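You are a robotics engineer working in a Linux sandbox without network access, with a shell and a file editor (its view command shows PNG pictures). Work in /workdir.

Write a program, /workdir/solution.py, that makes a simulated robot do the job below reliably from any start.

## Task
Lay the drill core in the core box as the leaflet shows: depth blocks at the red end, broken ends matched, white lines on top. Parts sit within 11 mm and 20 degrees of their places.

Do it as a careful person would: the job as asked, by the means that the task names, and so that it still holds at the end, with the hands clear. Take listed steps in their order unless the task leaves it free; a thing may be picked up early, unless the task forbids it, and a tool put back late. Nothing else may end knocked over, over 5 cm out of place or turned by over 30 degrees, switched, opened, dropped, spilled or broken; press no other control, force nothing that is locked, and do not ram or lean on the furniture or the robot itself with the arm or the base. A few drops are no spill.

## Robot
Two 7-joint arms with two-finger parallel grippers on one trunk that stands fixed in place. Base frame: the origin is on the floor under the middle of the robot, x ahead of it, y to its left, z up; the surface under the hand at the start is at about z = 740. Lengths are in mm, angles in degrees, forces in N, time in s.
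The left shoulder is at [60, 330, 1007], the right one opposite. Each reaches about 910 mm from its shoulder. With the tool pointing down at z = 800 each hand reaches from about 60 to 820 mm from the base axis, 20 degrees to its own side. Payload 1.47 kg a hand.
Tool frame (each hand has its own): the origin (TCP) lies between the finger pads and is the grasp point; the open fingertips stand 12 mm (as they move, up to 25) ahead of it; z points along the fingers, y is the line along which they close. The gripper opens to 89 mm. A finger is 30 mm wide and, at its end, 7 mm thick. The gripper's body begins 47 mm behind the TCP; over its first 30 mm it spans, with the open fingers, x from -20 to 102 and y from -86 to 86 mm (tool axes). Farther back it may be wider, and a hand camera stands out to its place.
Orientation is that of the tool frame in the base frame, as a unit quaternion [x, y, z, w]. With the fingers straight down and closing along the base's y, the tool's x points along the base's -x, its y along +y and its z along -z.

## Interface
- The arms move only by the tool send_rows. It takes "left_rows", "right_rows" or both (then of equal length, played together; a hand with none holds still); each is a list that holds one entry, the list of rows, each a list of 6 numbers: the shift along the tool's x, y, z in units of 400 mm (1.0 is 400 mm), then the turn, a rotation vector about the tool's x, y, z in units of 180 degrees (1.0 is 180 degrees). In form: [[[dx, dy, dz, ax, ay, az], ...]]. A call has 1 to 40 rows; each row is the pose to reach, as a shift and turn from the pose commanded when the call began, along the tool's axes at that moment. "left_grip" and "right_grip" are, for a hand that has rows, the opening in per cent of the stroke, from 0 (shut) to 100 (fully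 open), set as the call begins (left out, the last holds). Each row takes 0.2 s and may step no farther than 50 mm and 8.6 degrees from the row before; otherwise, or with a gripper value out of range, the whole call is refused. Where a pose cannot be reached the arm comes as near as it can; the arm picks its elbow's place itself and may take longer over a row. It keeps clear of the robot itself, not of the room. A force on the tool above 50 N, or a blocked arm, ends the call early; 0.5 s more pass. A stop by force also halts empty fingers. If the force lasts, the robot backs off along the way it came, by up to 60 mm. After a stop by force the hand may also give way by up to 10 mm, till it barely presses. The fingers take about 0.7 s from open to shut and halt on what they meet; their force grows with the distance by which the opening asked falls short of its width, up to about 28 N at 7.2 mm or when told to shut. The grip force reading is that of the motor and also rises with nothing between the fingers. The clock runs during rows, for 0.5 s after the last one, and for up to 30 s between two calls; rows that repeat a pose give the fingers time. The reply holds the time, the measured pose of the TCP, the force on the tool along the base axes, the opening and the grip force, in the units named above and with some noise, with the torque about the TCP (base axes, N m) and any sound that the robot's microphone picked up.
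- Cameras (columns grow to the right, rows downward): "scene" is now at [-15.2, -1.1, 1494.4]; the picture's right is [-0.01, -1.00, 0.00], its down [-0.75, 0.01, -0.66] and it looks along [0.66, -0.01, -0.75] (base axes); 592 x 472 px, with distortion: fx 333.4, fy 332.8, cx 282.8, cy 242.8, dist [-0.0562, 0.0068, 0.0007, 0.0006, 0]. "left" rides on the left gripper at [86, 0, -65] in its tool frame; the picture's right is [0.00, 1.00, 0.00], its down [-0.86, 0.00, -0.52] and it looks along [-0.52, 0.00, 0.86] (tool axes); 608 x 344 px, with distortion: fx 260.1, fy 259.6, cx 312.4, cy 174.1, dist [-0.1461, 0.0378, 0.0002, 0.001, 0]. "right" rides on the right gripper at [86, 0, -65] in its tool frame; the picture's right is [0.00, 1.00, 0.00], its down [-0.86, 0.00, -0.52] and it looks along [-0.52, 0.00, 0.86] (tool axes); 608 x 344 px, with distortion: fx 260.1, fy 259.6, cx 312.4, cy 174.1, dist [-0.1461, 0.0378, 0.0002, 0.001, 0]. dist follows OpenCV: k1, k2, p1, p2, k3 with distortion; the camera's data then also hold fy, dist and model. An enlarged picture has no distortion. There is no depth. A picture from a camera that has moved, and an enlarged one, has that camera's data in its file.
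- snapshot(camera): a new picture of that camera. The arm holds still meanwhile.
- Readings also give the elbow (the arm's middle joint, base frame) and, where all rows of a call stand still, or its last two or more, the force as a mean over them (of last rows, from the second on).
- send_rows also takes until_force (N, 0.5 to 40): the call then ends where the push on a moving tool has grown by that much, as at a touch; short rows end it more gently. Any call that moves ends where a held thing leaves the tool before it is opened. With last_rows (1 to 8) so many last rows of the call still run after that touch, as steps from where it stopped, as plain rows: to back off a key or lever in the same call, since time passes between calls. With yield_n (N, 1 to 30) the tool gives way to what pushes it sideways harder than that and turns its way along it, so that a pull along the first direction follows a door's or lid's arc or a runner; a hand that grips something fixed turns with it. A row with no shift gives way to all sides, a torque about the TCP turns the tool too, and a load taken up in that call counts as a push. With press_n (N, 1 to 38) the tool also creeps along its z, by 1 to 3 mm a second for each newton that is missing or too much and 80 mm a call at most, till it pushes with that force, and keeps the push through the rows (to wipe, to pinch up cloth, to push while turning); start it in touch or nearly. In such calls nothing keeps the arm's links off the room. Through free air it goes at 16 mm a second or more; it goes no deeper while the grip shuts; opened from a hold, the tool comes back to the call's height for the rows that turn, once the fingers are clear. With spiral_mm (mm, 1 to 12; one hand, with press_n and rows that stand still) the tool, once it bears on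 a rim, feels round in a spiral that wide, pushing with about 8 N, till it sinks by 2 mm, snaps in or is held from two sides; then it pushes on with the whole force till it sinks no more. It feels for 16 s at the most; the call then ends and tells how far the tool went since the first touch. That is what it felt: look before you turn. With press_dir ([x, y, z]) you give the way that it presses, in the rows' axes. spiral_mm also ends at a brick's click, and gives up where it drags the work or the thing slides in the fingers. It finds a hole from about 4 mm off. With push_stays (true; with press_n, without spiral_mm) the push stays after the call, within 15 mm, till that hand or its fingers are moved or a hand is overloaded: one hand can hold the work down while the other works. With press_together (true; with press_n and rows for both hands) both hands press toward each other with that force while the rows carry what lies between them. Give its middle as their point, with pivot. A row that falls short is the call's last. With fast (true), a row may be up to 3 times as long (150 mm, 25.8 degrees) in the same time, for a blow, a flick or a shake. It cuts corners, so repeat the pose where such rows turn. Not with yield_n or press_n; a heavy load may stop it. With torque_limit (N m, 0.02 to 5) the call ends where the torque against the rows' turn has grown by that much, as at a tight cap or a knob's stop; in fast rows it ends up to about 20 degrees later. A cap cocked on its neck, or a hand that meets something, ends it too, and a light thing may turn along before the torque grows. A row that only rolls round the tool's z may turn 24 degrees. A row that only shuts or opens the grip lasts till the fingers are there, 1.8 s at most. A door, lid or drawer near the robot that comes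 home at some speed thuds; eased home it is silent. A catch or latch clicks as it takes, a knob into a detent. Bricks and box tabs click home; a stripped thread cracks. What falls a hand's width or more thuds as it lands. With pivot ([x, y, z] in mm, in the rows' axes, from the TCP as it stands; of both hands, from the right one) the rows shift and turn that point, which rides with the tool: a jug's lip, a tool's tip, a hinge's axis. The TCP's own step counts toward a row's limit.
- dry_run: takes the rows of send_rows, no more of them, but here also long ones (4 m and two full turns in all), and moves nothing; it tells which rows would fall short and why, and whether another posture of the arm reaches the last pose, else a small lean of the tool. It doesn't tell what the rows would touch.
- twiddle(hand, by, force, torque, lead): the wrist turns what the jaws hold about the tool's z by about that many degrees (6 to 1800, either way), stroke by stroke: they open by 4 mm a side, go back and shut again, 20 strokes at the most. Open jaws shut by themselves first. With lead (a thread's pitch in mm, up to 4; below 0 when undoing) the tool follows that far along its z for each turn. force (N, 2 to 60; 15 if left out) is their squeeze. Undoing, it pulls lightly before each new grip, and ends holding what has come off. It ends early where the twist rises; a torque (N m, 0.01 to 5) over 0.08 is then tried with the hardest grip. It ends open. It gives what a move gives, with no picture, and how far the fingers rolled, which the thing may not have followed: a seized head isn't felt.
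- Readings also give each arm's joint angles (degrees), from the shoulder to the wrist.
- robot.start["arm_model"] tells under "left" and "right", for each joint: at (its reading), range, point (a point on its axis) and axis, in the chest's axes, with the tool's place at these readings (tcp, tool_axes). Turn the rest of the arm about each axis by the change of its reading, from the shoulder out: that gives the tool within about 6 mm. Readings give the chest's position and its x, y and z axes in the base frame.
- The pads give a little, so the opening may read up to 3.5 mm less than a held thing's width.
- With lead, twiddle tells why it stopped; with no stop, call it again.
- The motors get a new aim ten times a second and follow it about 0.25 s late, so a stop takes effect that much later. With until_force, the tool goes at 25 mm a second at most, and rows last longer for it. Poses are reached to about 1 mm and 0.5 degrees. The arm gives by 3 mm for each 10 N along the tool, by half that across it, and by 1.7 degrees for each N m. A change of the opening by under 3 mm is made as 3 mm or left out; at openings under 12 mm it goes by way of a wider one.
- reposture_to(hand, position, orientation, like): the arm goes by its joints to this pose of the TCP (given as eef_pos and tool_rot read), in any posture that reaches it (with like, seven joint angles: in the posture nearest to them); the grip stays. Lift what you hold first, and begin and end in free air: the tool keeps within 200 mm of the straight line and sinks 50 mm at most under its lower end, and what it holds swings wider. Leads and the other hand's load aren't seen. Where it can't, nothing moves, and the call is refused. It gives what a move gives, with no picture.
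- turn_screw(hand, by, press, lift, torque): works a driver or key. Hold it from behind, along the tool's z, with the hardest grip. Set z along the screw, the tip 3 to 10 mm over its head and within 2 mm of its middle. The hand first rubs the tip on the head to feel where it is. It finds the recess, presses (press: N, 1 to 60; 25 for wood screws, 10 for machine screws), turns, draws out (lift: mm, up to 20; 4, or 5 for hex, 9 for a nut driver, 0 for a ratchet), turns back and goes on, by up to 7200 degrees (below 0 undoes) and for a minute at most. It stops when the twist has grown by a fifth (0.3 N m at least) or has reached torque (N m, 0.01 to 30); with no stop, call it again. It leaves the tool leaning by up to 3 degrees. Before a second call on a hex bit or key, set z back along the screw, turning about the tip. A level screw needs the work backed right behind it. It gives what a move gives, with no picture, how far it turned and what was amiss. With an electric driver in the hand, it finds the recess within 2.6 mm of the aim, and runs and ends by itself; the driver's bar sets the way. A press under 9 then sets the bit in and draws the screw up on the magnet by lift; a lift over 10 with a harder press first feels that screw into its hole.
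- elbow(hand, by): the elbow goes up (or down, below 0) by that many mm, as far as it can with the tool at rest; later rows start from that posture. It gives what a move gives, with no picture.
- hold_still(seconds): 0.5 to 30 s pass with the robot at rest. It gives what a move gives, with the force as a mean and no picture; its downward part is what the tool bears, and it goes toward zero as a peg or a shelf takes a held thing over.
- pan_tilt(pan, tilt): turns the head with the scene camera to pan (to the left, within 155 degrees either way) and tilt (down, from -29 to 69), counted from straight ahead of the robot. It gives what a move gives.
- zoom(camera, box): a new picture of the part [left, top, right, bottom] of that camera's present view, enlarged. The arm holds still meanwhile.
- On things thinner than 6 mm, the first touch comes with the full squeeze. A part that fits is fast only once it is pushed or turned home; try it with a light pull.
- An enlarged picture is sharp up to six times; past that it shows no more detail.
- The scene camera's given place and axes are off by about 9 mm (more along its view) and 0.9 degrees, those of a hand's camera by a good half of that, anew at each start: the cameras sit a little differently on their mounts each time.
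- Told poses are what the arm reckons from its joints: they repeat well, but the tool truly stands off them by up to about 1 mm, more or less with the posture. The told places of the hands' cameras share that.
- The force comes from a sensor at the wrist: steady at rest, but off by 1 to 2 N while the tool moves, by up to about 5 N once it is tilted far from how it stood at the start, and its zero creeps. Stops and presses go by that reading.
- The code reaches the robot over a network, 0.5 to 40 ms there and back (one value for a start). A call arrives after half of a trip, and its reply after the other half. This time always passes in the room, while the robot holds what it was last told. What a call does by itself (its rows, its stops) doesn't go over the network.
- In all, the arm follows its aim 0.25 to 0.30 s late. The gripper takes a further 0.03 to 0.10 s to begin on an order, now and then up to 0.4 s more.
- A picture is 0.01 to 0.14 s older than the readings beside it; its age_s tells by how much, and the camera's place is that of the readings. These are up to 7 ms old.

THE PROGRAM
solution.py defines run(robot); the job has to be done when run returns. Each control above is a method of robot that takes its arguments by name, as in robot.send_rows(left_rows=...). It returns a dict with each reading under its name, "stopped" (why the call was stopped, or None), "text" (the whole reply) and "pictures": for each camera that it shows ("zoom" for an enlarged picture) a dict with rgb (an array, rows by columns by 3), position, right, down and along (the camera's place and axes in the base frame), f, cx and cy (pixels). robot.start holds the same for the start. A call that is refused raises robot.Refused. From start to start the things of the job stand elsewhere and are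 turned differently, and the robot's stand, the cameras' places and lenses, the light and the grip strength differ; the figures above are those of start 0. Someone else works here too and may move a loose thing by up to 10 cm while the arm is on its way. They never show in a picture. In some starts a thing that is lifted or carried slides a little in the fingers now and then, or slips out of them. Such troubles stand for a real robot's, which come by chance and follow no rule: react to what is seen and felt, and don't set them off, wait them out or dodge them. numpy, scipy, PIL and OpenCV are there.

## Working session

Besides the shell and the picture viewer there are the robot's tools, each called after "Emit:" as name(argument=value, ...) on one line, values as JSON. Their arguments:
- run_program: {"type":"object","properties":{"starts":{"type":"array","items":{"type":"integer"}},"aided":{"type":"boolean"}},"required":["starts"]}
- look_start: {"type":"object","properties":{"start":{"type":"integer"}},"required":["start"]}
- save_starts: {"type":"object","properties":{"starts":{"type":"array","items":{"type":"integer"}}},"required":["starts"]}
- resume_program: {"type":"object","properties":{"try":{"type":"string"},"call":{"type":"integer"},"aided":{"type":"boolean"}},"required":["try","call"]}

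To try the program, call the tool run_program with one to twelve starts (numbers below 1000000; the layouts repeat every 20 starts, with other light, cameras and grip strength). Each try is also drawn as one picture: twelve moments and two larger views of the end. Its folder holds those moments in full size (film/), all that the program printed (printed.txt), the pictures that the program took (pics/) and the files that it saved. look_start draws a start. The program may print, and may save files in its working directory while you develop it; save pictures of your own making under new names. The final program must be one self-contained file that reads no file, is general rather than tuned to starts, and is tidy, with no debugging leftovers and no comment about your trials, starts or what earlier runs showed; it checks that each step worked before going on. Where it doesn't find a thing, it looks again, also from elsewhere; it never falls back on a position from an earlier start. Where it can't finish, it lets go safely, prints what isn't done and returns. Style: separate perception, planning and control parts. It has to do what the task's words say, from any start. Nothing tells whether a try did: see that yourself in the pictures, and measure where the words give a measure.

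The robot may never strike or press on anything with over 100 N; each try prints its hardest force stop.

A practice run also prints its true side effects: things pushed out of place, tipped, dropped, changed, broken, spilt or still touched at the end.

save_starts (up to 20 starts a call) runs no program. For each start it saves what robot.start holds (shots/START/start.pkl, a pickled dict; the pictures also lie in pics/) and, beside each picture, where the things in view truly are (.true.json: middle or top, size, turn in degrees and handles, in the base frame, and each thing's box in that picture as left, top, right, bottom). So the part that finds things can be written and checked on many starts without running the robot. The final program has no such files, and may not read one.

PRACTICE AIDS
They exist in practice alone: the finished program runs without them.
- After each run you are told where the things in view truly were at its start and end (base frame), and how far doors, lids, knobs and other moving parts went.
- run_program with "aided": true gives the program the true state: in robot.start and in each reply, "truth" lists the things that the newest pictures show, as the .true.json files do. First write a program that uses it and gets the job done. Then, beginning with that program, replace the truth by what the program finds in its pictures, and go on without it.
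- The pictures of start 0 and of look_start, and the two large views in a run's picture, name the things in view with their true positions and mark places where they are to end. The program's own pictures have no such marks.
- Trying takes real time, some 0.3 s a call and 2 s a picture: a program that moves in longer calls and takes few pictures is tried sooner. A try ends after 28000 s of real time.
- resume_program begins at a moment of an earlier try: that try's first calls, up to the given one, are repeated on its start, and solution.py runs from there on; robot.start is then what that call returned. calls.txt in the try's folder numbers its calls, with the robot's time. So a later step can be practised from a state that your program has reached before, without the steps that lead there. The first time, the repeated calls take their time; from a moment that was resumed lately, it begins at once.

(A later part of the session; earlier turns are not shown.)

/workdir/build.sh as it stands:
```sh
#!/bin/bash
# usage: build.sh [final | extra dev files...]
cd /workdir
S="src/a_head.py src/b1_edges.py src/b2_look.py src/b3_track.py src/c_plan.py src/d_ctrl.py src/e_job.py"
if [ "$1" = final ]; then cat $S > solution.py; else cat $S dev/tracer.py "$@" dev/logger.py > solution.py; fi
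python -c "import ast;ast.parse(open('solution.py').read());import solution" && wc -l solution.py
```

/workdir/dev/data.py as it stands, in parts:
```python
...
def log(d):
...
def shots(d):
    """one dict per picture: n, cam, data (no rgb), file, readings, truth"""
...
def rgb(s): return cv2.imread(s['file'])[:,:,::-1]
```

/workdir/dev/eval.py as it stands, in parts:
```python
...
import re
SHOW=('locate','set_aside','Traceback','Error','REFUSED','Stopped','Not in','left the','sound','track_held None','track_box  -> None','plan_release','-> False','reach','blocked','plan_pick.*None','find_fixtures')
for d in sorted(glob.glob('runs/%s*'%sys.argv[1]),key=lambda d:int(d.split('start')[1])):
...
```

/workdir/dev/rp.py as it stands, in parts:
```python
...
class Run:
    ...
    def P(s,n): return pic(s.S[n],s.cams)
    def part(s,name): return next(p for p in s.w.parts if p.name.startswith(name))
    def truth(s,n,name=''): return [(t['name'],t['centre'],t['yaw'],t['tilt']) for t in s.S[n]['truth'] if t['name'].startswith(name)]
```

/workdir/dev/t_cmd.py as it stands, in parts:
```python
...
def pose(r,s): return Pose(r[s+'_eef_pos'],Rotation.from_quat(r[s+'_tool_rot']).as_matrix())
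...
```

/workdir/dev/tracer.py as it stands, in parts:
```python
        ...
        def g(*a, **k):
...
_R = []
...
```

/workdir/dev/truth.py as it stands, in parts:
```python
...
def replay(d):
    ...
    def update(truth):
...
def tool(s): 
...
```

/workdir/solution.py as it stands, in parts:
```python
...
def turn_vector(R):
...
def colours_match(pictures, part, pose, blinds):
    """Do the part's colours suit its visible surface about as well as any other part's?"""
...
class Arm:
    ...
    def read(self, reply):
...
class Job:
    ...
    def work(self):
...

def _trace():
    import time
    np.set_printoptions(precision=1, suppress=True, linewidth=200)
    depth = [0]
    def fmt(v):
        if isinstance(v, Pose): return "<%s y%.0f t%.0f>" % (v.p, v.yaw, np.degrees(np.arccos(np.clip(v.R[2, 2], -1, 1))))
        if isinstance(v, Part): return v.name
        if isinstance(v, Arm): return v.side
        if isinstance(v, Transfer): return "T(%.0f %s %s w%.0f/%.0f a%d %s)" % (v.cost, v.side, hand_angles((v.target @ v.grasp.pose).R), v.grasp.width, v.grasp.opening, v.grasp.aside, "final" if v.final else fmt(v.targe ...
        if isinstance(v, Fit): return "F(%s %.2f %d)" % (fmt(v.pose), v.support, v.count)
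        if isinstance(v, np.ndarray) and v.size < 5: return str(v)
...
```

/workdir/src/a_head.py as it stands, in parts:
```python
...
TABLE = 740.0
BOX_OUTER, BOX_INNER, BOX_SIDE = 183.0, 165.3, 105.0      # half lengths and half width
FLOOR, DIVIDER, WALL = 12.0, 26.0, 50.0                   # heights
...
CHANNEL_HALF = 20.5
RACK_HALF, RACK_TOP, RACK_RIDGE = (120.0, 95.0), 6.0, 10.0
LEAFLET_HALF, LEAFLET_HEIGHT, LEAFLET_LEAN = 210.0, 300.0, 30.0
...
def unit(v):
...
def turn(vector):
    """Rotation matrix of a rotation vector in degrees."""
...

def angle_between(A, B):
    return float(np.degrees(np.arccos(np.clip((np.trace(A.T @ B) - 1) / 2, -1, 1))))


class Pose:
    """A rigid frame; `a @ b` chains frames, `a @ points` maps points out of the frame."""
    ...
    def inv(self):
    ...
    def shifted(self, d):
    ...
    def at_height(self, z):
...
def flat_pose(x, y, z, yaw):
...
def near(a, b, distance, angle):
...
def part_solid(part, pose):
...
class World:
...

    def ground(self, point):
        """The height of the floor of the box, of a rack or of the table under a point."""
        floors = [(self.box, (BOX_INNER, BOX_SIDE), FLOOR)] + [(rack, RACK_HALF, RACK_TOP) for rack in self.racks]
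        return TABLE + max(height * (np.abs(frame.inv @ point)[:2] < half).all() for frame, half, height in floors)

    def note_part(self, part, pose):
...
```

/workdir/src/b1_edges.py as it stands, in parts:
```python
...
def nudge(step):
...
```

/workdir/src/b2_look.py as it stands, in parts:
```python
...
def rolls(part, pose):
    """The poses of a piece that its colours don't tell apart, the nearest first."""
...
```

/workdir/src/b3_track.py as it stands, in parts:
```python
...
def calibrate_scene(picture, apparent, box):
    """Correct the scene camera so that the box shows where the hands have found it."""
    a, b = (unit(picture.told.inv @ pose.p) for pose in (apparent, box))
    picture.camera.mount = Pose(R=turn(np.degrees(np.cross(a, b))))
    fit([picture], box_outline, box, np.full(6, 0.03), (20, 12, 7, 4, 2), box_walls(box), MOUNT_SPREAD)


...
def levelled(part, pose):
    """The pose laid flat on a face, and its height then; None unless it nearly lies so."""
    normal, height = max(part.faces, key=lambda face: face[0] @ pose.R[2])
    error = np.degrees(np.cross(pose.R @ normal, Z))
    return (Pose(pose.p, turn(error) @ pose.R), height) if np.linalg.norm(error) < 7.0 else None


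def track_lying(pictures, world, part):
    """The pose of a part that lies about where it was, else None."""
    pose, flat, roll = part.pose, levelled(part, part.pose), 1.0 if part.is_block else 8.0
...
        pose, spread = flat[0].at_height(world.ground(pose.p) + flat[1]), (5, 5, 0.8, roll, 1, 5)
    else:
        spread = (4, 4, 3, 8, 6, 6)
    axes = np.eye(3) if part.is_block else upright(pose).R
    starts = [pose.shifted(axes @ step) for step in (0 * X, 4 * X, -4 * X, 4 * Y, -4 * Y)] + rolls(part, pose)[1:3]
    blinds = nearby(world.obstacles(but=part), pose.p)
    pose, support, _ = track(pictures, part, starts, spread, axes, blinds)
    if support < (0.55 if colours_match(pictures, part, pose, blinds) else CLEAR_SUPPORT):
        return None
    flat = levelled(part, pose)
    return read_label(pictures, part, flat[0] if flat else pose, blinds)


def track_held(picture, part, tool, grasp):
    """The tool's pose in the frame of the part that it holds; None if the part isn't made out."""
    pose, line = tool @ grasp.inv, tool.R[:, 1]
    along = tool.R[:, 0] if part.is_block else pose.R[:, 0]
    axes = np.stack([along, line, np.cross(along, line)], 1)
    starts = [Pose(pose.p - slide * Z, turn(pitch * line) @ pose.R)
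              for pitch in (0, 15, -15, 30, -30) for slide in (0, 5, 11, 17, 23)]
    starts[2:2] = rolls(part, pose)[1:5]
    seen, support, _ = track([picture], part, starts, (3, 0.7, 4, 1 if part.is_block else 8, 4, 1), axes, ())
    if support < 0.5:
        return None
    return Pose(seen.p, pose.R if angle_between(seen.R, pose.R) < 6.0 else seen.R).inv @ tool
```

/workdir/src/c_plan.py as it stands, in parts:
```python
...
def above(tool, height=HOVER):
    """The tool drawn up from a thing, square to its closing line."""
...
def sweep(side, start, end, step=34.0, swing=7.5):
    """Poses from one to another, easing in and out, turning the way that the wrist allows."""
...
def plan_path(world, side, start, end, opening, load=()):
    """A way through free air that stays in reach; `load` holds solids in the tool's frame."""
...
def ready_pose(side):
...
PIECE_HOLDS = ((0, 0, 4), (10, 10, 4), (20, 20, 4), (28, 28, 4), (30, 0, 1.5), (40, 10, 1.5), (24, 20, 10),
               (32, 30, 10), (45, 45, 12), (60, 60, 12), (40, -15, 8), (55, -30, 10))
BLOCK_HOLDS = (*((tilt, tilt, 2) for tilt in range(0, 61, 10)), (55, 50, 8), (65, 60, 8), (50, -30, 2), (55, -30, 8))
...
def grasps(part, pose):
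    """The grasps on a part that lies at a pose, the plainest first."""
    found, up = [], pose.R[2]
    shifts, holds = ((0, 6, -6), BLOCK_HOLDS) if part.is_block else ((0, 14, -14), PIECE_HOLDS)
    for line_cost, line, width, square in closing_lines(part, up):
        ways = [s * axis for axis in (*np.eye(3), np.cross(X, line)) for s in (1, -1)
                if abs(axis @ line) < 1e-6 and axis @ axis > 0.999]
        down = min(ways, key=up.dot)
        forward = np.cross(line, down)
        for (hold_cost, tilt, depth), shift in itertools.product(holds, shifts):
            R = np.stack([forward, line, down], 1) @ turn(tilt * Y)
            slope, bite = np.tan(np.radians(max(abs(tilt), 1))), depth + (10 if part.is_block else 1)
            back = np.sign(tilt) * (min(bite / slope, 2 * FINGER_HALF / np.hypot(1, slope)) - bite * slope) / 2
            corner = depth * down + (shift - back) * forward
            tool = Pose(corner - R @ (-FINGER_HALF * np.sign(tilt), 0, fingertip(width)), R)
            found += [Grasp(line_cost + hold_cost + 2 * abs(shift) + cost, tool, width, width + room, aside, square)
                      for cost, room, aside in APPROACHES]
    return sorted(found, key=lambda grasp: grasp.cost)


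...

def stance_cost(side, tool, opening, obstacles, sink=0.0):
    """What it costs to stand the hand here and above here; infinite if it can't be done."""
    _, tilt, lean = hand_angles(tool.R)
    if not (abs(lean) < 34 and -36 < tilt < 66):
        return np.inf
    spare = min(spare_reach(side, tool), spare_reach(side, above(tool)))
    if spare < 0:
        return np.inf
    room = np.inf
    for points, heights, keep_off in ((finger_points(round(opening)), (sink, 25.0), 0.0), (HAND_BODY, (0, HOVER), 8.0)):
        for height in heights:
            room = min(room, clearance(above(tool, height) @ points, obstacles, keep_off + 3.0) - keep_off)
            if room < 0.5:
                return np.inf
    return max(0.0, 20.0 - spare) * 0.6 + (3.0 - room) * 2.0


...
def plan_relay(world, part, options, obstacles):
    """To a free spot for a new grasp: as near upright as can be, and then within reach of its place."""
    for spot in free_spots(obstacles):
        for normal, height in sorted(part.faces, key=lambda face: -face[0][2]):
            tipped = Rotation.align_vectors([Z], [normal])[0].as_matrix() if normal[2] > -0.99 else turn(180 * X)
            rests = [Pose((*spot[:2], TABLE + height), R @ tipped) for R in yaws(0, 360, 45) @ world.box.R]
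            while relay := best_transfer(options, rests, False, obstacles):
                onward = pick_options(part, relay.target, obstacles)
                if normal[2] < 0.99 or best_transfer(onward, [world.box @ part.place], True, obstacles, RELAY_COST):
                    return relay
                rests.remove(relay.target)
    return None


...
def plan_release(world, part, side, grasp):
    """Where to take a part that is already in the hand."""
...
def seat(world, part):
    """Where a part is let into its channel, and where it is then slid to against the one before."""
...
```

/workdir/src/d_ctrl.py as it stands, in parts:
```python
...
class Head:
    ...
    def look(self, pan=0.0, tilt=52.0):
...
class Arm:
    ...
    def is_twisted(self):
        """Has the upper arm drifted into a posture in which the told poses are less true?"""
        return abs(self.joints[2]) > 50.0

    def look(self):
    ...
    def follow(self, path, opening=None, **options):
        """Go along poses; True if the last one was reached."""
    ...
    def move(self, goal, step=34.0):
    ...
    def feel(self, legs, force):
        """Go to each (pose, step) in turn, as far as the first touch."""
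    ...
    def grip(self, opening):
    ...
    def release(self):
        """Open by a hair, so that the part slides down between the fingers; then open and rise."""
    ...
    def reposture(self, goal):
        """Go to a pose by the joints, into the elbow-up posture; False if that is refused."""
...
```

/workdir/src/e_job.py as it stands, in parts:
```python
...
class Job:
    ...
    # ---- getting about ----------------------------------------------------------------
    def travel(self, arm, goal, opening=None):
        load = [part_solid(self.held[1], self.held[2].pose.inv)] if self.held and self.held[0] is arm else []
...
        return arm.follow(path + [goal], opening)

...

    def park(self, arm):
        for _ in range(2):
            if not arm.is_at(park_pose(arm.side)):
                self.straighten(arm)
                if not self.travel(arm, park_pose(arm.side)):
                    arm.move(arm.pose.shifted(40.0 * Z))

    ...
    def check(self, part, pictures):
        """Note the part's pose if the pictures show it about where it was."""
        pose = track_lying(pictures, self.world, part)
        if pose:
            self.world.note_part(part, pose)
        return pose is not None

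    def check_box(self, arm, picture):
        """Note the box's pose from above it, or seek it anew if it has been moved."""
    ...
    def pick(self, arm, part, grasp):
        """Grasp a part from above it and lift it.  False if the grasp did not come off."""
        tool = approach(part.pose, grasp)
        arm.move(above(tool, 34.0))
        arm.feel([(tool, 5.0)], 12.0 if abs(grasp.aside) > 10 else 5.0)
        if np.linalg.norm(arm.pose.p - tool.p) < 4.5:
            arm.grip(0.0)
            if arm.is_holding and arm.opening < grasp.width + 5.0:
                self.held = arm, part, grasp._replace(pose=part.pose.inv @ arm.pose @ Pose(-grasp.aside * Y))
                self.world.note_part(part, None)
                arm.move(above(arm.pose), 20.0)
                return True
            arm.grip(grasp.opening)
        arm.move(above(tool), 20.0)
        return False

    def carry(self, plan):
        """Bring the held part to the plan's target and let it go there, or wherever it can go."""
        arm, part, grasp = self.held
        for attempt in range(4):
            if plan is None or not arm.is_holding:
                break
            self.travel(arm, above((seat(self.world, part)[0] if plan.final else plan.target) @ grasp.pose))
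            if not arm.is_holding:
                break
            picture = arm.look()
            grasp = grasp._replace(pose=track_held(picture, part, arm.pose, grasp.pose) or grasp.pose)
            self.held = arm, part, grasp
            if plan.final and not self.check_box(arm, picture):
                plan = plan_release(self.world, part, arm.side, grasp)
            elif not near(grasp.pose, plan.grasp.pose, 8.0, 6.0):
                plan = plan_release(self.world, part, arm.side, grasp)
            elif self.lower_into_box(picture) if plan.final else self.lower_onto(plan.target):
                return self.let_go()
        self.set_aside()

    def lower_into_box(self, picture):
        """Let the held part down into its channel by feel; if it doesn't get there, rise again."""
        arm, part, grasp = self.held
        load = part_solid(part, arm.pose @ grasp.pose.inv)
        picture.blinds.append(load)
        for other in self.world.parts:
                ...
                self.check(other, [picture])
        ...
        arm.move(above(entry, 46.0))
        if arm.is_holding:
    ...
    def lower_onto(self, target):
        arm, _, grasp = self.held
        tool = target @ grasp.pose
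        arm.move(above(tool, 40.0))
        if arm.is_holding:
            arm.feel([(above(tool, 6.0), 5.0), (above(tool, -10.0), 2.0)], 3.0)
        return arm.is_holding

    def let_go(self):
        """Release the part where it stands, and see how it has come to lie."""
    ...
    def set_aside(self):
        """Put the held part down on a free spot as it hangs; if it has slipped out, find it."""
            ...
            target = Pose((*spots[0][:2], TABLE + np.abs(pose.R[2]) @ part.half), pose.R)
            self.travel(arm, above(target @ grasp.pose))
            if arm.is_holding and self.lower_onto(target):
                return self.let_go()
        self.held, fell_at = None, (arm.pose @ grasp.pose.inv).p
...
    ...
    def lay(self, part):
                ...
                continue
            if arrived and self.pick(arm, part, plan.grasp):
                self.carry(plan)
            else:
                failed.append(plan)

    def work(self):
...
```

View /workdir/v/a.png

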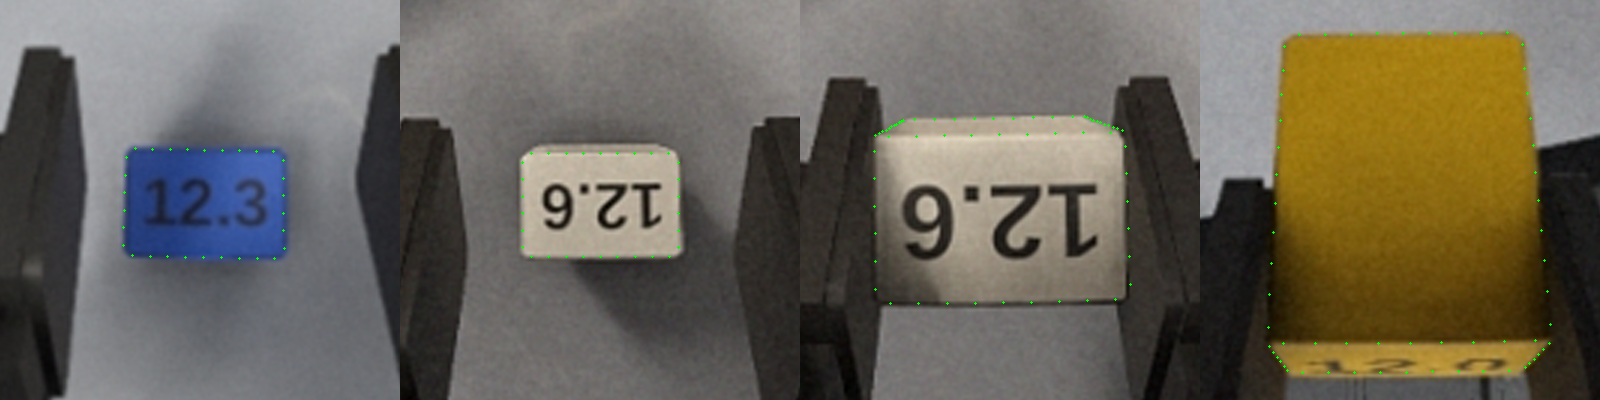

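```bash
cd /workdir && grep -E "\[257\] track_held|\[25[0-9]\] plan" runs/013_start14/out.txt | cut -c1-140; cat > dev/t_dbg.py <<'EOF'
from rp import *
rng=np.random.default_rng(0)
for d,n,name,held in(('013_start14',263,'blue',0),('013_start8',230,'white',0),('013_start8',224,'white',1),('013_start14',45,'yellow',1)):
    r=Run(d); P=r.P(n); p=r.part(name); t=r.truth(n,name)[0]; T=flat_pose(*t[1],t[2]); tl=tool(r.S[n])[0]; out=[]
    for k in range(14):
        off=rng.uniform(-1,1,6)*[5,1 if held else 3,2,0,3,2]; st=T@nudge(off)
        if held: g=track_held(P,p,tl,st.inv@tl); f=g and tl@g.inv
        else: p.pose=st; f=track_lying([P],r.w,p)
        out.append('%.0f:%s'%(off[0],'None' if f is None else '%.0f/%.0f'%(np.linalg.norm(f.p-T.p),angle_between(f.R,T.R))))
    print(d,n,out)
EOF
python dev/t_dbg.py
```

```text
[257] track_held [ 0.1 -0.   2.3] [-0. -0.  0.]
013_start14 263 ['1:0/1', '1:0/1', '4:0/0', '-2:0/0', '1:0/0', '2:0/0', '-0:0/0', '1:0/0', '-4:0/1', '-2:0/1', '-1:0/0', '-3:0/1', '-1:0/1', '4:0/0']
013_start8 230 ['-1:2/0', '4:2/0', '-4:2/1', '3:2/0', '-5:2/1', '3:2/1', '-2:2/1', '4:2/0', '3:2/0', '5:2/1', '-1:2/0', '-5:2/0', '4:2/0', '-0:2/0']
013_start8 224 ['4:2/2', '4:1/3', '4:2/2', '-1:2/2', '0:2/3', '5:2/2', '1:2/1', '-3:3/3', '4:2/3', '-4:4/1', '2:2/1', '-4:3/2', '-3:2/2', '2:3/1']
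013_start14 45 ['5:1/3', '2:1/2', '-1:1/2', '2:1/3', '3:1/1', '4:1/2', '1:1/0', '-1:1/2', '4:1/1', '0:1/2', '3:1/2', '-3:1/3', '2:1/1', '4:1/3']
```

```bash
cd /workdir && cat > dev/replay.py <<'EOF'
"""replay(run, n, hook): run the run's own program on its logged replies up to call n"""
from data import *
class Done(Exception): pass
class Fake:
    class Refused(Exception): pass
    def __init__(s,d,stop):
        s.L=log(d); s.S={x['n']:x for x in shots(d)}; s.start=s.L[0][2]; s.n=0; s.stop=stop
    def __getattr__(s,name):
        def call(**kw):
            s.n+=1
            if s.n>s.stop: raise Done
            nm,k,r=s.L[s.n]; assert nm==name,(s.n,nm,name)
            if 'refused' in r: raise s.Refused(r['refused'])
            if s.n in s.S: x=s.S[s.n]; r=dict(r,pictures={x['key']:dict(x['data'],rgb=rgb(x))})
            return r
        return call
def replay_run(d,stop,watch=()):
    d=glob.glob('runs/*'+d)[-1]; g={}; exec(compile(open(d+'/solution.py').read().split('\n\ndef _trace')[0],'sol','exec'),g)
    robot=Fake(d,stop); calls=[]
    for w in watch:
        def wrap(f,w):
            def h(*a,**k):
                import copy
                pre=[copy.copy(x) if isinstance(x,g['Part']) else x for x in a]
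                r=f(*a,**k); calls.append((robot.n,w,pre,r)); return r
            return h
        g[w]=wrap(g[w],w)
    job=g['Job'](robot)
    try: job.work()
    except Done: pass
    return g,job,calls
EOF
cat > dev/t_dbg.py <<'EOF'
from replay import *
for d,n in(('013_start14',263),('013_start8',224)):
    g,job,calls=replay_run(d,n,('track',)); globals().update(g)
    for k,w,a,r in calls:
        if k==n:
            st=a[2][0]; print(d,k,st.p,st.yaw,turn_vector(st.R),'->',r.pose.p,r.pose.yaw,r.support,r.count,colours_match(a[0],a[1],r.pose,a[5]))
EOF
time python dev/t_dbg.py
```

```text
013_start14 263 [399.62   0.13 763.  ] -132.69826004946253 [   0.    -0.  -132.7] -> [397.99  -1.12 762.99] -139.55288902847983 0.3104125322481047 30 True
013_start8 224 [401.69  -2.28 831.25] -45.57298116247893 [  0.12   0.12 -45.57] -> [403.13  -3.12 825.52] -45.61474819822543 0.38088475321523874 29 True
real	1m56.939s
user	1m57.298s
sys	0m1.036s
```

```bash
cd /workdir && python - <<'EOF'
def edit(p,*pairs):
    s=open(p).read()
    for a,b in pairs:
        assert s.count(a)==1,(p,s.count(a),a)
        s=s.replace(a,b)
    open(p,'w').write(s)
edit('src/a_head.py',
('(120.0, 95.0), 6.0, 10.0','(120.0, 95.0), 6.0, 11.0'),
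('''    def ground(self, point):
        """The height of the floor of the box, of a rack or of the table under a point."""
        floors = [(self.box, (BOX_INNER, BOX_SIDE), FLOOR)] + [(rack, RACK_HALF, RACK_TOP) for rack in self.racks]
        return TABLE + max(height * (np.abs(frame.inv @ point)[:2] < half).all() for frame, half, height in floors)
''','''    def ground(self, pose):
        """The height of what a part lies on: a channel, a rack's groove or its ridges, or the table."""
        floors = [(self.box, (BOX_INNER, BOX_SIDE), FLOOR)]
        floors += [(rack, RACK_HALF, RACK_TOP if abs(rack.R[:, 1] @ pose.R[:, 0]) < 0.2 else RACK_RIDGE)
                   for rack in self.racks]
        return TABLE + max(height * (np.abs(frame.inv @ pose.p)[:2] < half).all() for frame, half, height in floors)
'''))
edit('src/b3_track.py',
('''def track_lying(pictures, world, part):
    """The pose of a part that lies about where it was, else None."""
    pose, flat, roll = part.pose, levelled(part, part.pose), 1.0 if part.is_block else 8.0
    if flat and abs(pose.p[2] - world.ground(pose.p) - flat[1]) < 7.0:
        pose, spread = flat[0].at_height(world.ground(pose.p) + flat[1]), (5, 5, 0.8, roll, 1, 5)
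    else:
        spread = (4, 4, 3, 8, 6, 6)
''','''def grounded(world, part, pose, gap):
    """The pose flat on the ground under it, if it is within `gap` of that; else None."""
    flat, ground = levelled(part, pose), world.ground(pose)
    return flat[0].at_height(ground + flat[1]) if flat and abs(pose.p[2] - ground - flat[1]) < gap else None


def track_lying(pictures, world, part):
    """The pose of a part that lies about where it was, else None."""
    pose = grounded(world, part, part.pose, 4.5)
    spread = (5, 5, 0.8, 1 if part.is_block else 8, 1, 5) if pose else (4, 4, 3, 8, 6, 6)
    pose = pose or part.pose
'''),
('''    starts[2:2] = rolls(part, pose)[1:5]
''','''    starts[2:2] = rolls(part, pose)[1:5]
    starts += [pose.shifted(s * shift * along) for shift in np.arange(8.0, part.half[0] + 12, 8.0) for s in (1, -1)]
'''))
edit('src/c_plan.py',
('''(32, 30, 10), (45, 45, 12), (60, 60, 12), (40, -15, 8), (55, -30, 10))''',
 '''(32, 30, 10), (45, 45, 12), (60, 60, 12), (40, -15, 8), (55, -30, 10), (130, 0, -0.5), (170, 0, -2.5))'''),
('''slope, bite = np.tan(np.radians(max(abs(tilt), 1))), depth + (10 if part.is_block else 1)''',
 '''slope, bite = np.tan(np.radians(max(abs(tilt), 1))), depth + (10 if part.is_block else 1)'''),
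('''def stance_cost(''','''def settled(part, grasp, tool, opening):
    """The grasp once the fingers have shut: they centre the part, and most often turn a block square."""
    pose = part.pose.inv @ tool
    normal, half = max(part.faces, key=lambda face: face[0] @ pose.R[:, 1])
    if part.is_block and opening < 2 * half + 2.0:
        pose, grasp = Pose(R=turn_between(pose.R[:, 1], normal)) @ pose, grasp._replace(width=2 * half, square=True)
    return grasp._replace(pose=pose.shifted(-(pose.p @ pose.R[:, 1]) * pose.R[:, 1]))


def stance_cost('''),
('''tipped = Rotation.align_vectors([Z], [normal])[0].as_matrix() if normal[2] > -0.99 else turn(180 * X)''',
 '''tipped = turn_between(normal, Z) if normal[2] > -0.99 else turn(180 * X)'''))
edit('src/a_head.py',
('''def angle_between(A, B):''','''def turn_between(a, b):
    """The least rotation that takes one direction to another."""
    axis = np.cross(a, b)
    return turn(unit(axis) * np.degrees(np.arctan2(np.linalg.norm(axis), a @ b)))


def angle_between(A, B):'''))
edit('src/b3_track.py',
('''    a, b = (unit(picture.told.inv @ pose.p) for pose in (apparent, box))
    picture.camera.mount = Pose(R=turn(np.degrees(np.cross(a, b))))
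''','''    picture.camera.mount = Pose(R=turn_between(picture.told.inv @ apparent.p, picture.told.inv @ box.p))
'''),
('''    error = np.degrees(np.cross(pose.R @ normal, Z))
    return (Pose(pose.p, turn(error) @ pose.R), height) if np.linalg.norm(error) < 7.0 else None
''','''    flat = Pose(pose.p, turn_between(pose.R @ normal, Z) @ pose.R)
    return (flat, height) if angle_between(flat.R, pose.R) < 7.0 else None
'''))
edit('src/d_ctrl.py',
('''        """Has the upper arm drifted into a posture in which the told poses are less true?"""
        return abs(self.joints[2]) > 50.0
''','''        """Has the upper arm or the wrist turned over?  Then the reach is shorter and the readings less true."""
        return abs(self.joints[2]) > 50.0 or abs(self.joints[4]) > 90.0 or self.joints[5] < 0.0
'''))
s=open('src/e_job.py').read()
a=s.index('    def travel('); b=s.index('    def park(')
s=s[:a]+'''    def go(self, arm, goal, opening=None):
        load = [part_solid(self.held[1], self.held[2].pose.inv)] if self.held and self.held[0] is arm else []
        path = plan_path(self.world, arm.side, arm.pose, goal, opening or arm.opening, load)
        return arm.follow(path + [goal], opening)

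    def straighten(self, arm):
        if arm.is_twisted and self.go(arm, ready_pose(arm.side)):
            arm.reposture(ready_pose(arm.side))

    def travel(self, arm, goal, opening=None):
        """Go to a pose through free air; where a twisted arm falls short, straighten it and go again."""
        if self.go(arm, goal, opening):
            return True
        if arm.stopped or not arm.is_twisted:
            return False
        self.straighten(arm)
        return not arm.stopped and self.go(arm, goal, opening)

'''+s[b:]
a=s.index('    def carry('); b=s.index('    def lower_into_box(')
s=s[:a]+'''    def carry(self, plan):
        """Bring the held part to the plan's target and let it go there.  False if it is not let go."""
        arm, part, grasp = self.held
        for _ in range(3):
            if not near(grasp.pose, plan.grasp.pose, 8.0, 6.0):
                plan = plan_release(self.world, part, arm.side, grasp)
            target = plan and (seat(self.world, part)[0] if plan.final else plan.target)
            if not (target and arm.is_holding and self.travel(arm, above(target @ grasp.pose)) and arm.is_holding):
                return False
            picture = arm.look()
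            grasp = grasp._replace(pose=track_held(picture, part, arm.pose, grasp.pose) or grasp.pose)
            self.held = arm, part, grasp
            ready = near(grasp.pose, plan.grasp.pose, 8.0, 6.0) and (not plan.final or self.check_box(arm, picture))
            if ready and (self.lower_into_box(picture) if plan.final else self.lower_onto(target)):
                self.let_go()
                return True
        return False

'''+s[b:]
open('src/e_job.py','w').write(s)
edit('src/e_job.py',
('''grasp._replace(pose=part.pose.inv @ arm.pose @ Pose(-grasp.aside * Y))''','''settled(part, grasp, arm.pose, arm.opening)'''),
('''        self.world.note_part(part, pose)
        arm.release()
''','''        self.world.note_part(part, grounded(self.world, part, pose, 8.0) or pose)
        arm.release()
'''),
('''            if arrived and self.pick(arm, part, plan.grasp):
                self.carry(plan)
            else:
                failed.append(plan)
''','''            if not (arrived and self.pick(arm, part, plan.grasp) and self.carry(plan)):
                failed.append(plan)
            if self.held:
                self.set_aside()
'''),
('''            self.travel(arm, above(target @ grasp.pose))
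            if arm.is_holding and self.lower_onto(target):
                return self.let_go()
''','''            if not self.travel(arm, above(target @ grasp.pose)):
                target = (arm.pose @ grasp.pose.inv).at_height(target.p[2])
            if arm.is_holding and self.lower_onto(target):
                return self.let_go()
'''))
EOF
sed -n '/def set_aside/,/def work/p' src/e_job.py; ls runs/013_start2; cat runs/013_start2/printed.txt | head -5
```

```text
    def set_aside(self):
        """Put the held part down on a free spot as it hangs; if it has slipped out, find it."""
        arm, part, grasp = self.held
        if arm.is_holding:
            pose = Pose(R=arm.pose.R) @ grasp.pose.inv
            spots = free_spots(self.world.obstacles()) or [arm.pose.p]
            target = Pose((*spots[0][:2], TABLE + np.abs(pose.R[2]) @ part.half), pose.R)
            if not self.travel(arm, above(target @ grasp.pose)):
                target = (arm.pose @ grasp.pose.inv).at_height(target.p[2])
            if arm.is_holding and self.lower_onto(target):
                return self.let_go()
        self.held, fell_at = None, (arm.pose @ grasp.pose.inv).p
        arm.move(arm.pose.at_height(max(arm.pose.p[2], TABLE + 125.0)), 20.0)
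        self.locate(part, fell_at, arm.side)

    def lay(self, part):
        """Bring a part into its place, in as many moves as it takes."""
        failed = []
        if part.pose is None:
            self.locate(part)
        for _ in range(14):
            plan = part.pose and not is_done(part) and plan_pick(self.world, part, failed)
            if not plan:
                return
            arm = self.use(plan.side)
            arrived = self.travel(arm, above(approach(part.pose, plan.grasp)), plan.grasp.opening)
            if arrived and not self.lies_as_planned(arm, part):
                continue
            if not (arrived and self.pick(arm, part, plan.grasp) and self.carry(plan)):
                failed.append(plan)
            if self.held:
                self.set_aside()

    def work(self):
calls.txt
film
film.png
log.pkl
out.txt
pics
printed.txt
solution.py
The core is laid.
```

```bash
cd /workdir && python - <<'EOF'
def edit(p,*pairs):
    s=open(p).read()
    for a,b in pairs:
        assert s.count(a)==1,(p,s.count(a),a)
        s=s.replace(a,b)
    open(p,'w').write(s)
edit('src/e_job.py',
('''        arm, _, grasp = self.held
        tool = target @ grasp.pose
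        arm.move(above(tool, 40.0))
        if arm.is_holding:
            arm.feel([(above(tool, 6.0), 5.0), (above(tool, -10.0), 2.0)], 3.0)
        return arm.is_holding
''','''        """Let the held part down by feel; an early touch is felt for a second time."""
        arm, _, grasp = self.held
        tool = target @ grasp.pose
        for force in (3.0, 5.0):
            if arm.is_holding and arm.pose.p[2] > tool.p[2] + 6.0:
                arm.feel([(above(tool, 6.0), 5.0), (above(tool, -10.0), 2.0)], force)
        return arm.is_holding
'''))
EOF
cat > dev/inject.py <<'EOF'


def _inject(chance=0.3, most=5):
    state = {}
    carry = Job.carry
    def carry2(self, plan):
        rng = state.setdefault("rng", np.random.default_rng(int(abs(sum(_R[0].start["left_joint angles"])) * 100 + _R[0].start["pictures"]["scene"]["rgb"].sum()) % 100000))
        arm, part, grasp = self.held
        if arm.is_holding and state.get("n", 0) < most and rng.random() < chance * (1.5 if part.is_block else 1):
            state["n"] = state.get("n", 0) + 1
            goal = above((seat(self.world, part)[0] if plan.final else plan.target) @ grasp.pose)
            path = plan_path(self.world, arm.side, arm.pose, goal, arm.opening, [part_solid(part, grasp.pose.inv)]) + [goal] * 2
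            k = int(rng.integers(1, len(path)))
            arm.follow(path[:k])
            if arm.is_holding and not arm.stopped:
                print("[%d] INJECT drop of %s at %s (%d/%d)" % (_R[0]._n, part.name, arm.pose.p, k, len(path)))
                arm.follow(sweep(arm.side, arm.pose, path[k], 45.0, 8.0)[-1:] + path[k + 1:k + 3], arm.opening + 8)
                arm.grip(0.0)
        return carry(self, plan)
    Job.carry = carry2
_inject()
EOF
sed -i "s/SHOW=('locate'/SHOW=('INJECT','locate'/; s/'left the',/'left the tool; the commanded pose',/" dev/eval.py; ./build.sh dev/inject.py
```

```text
1751 solution.py
```

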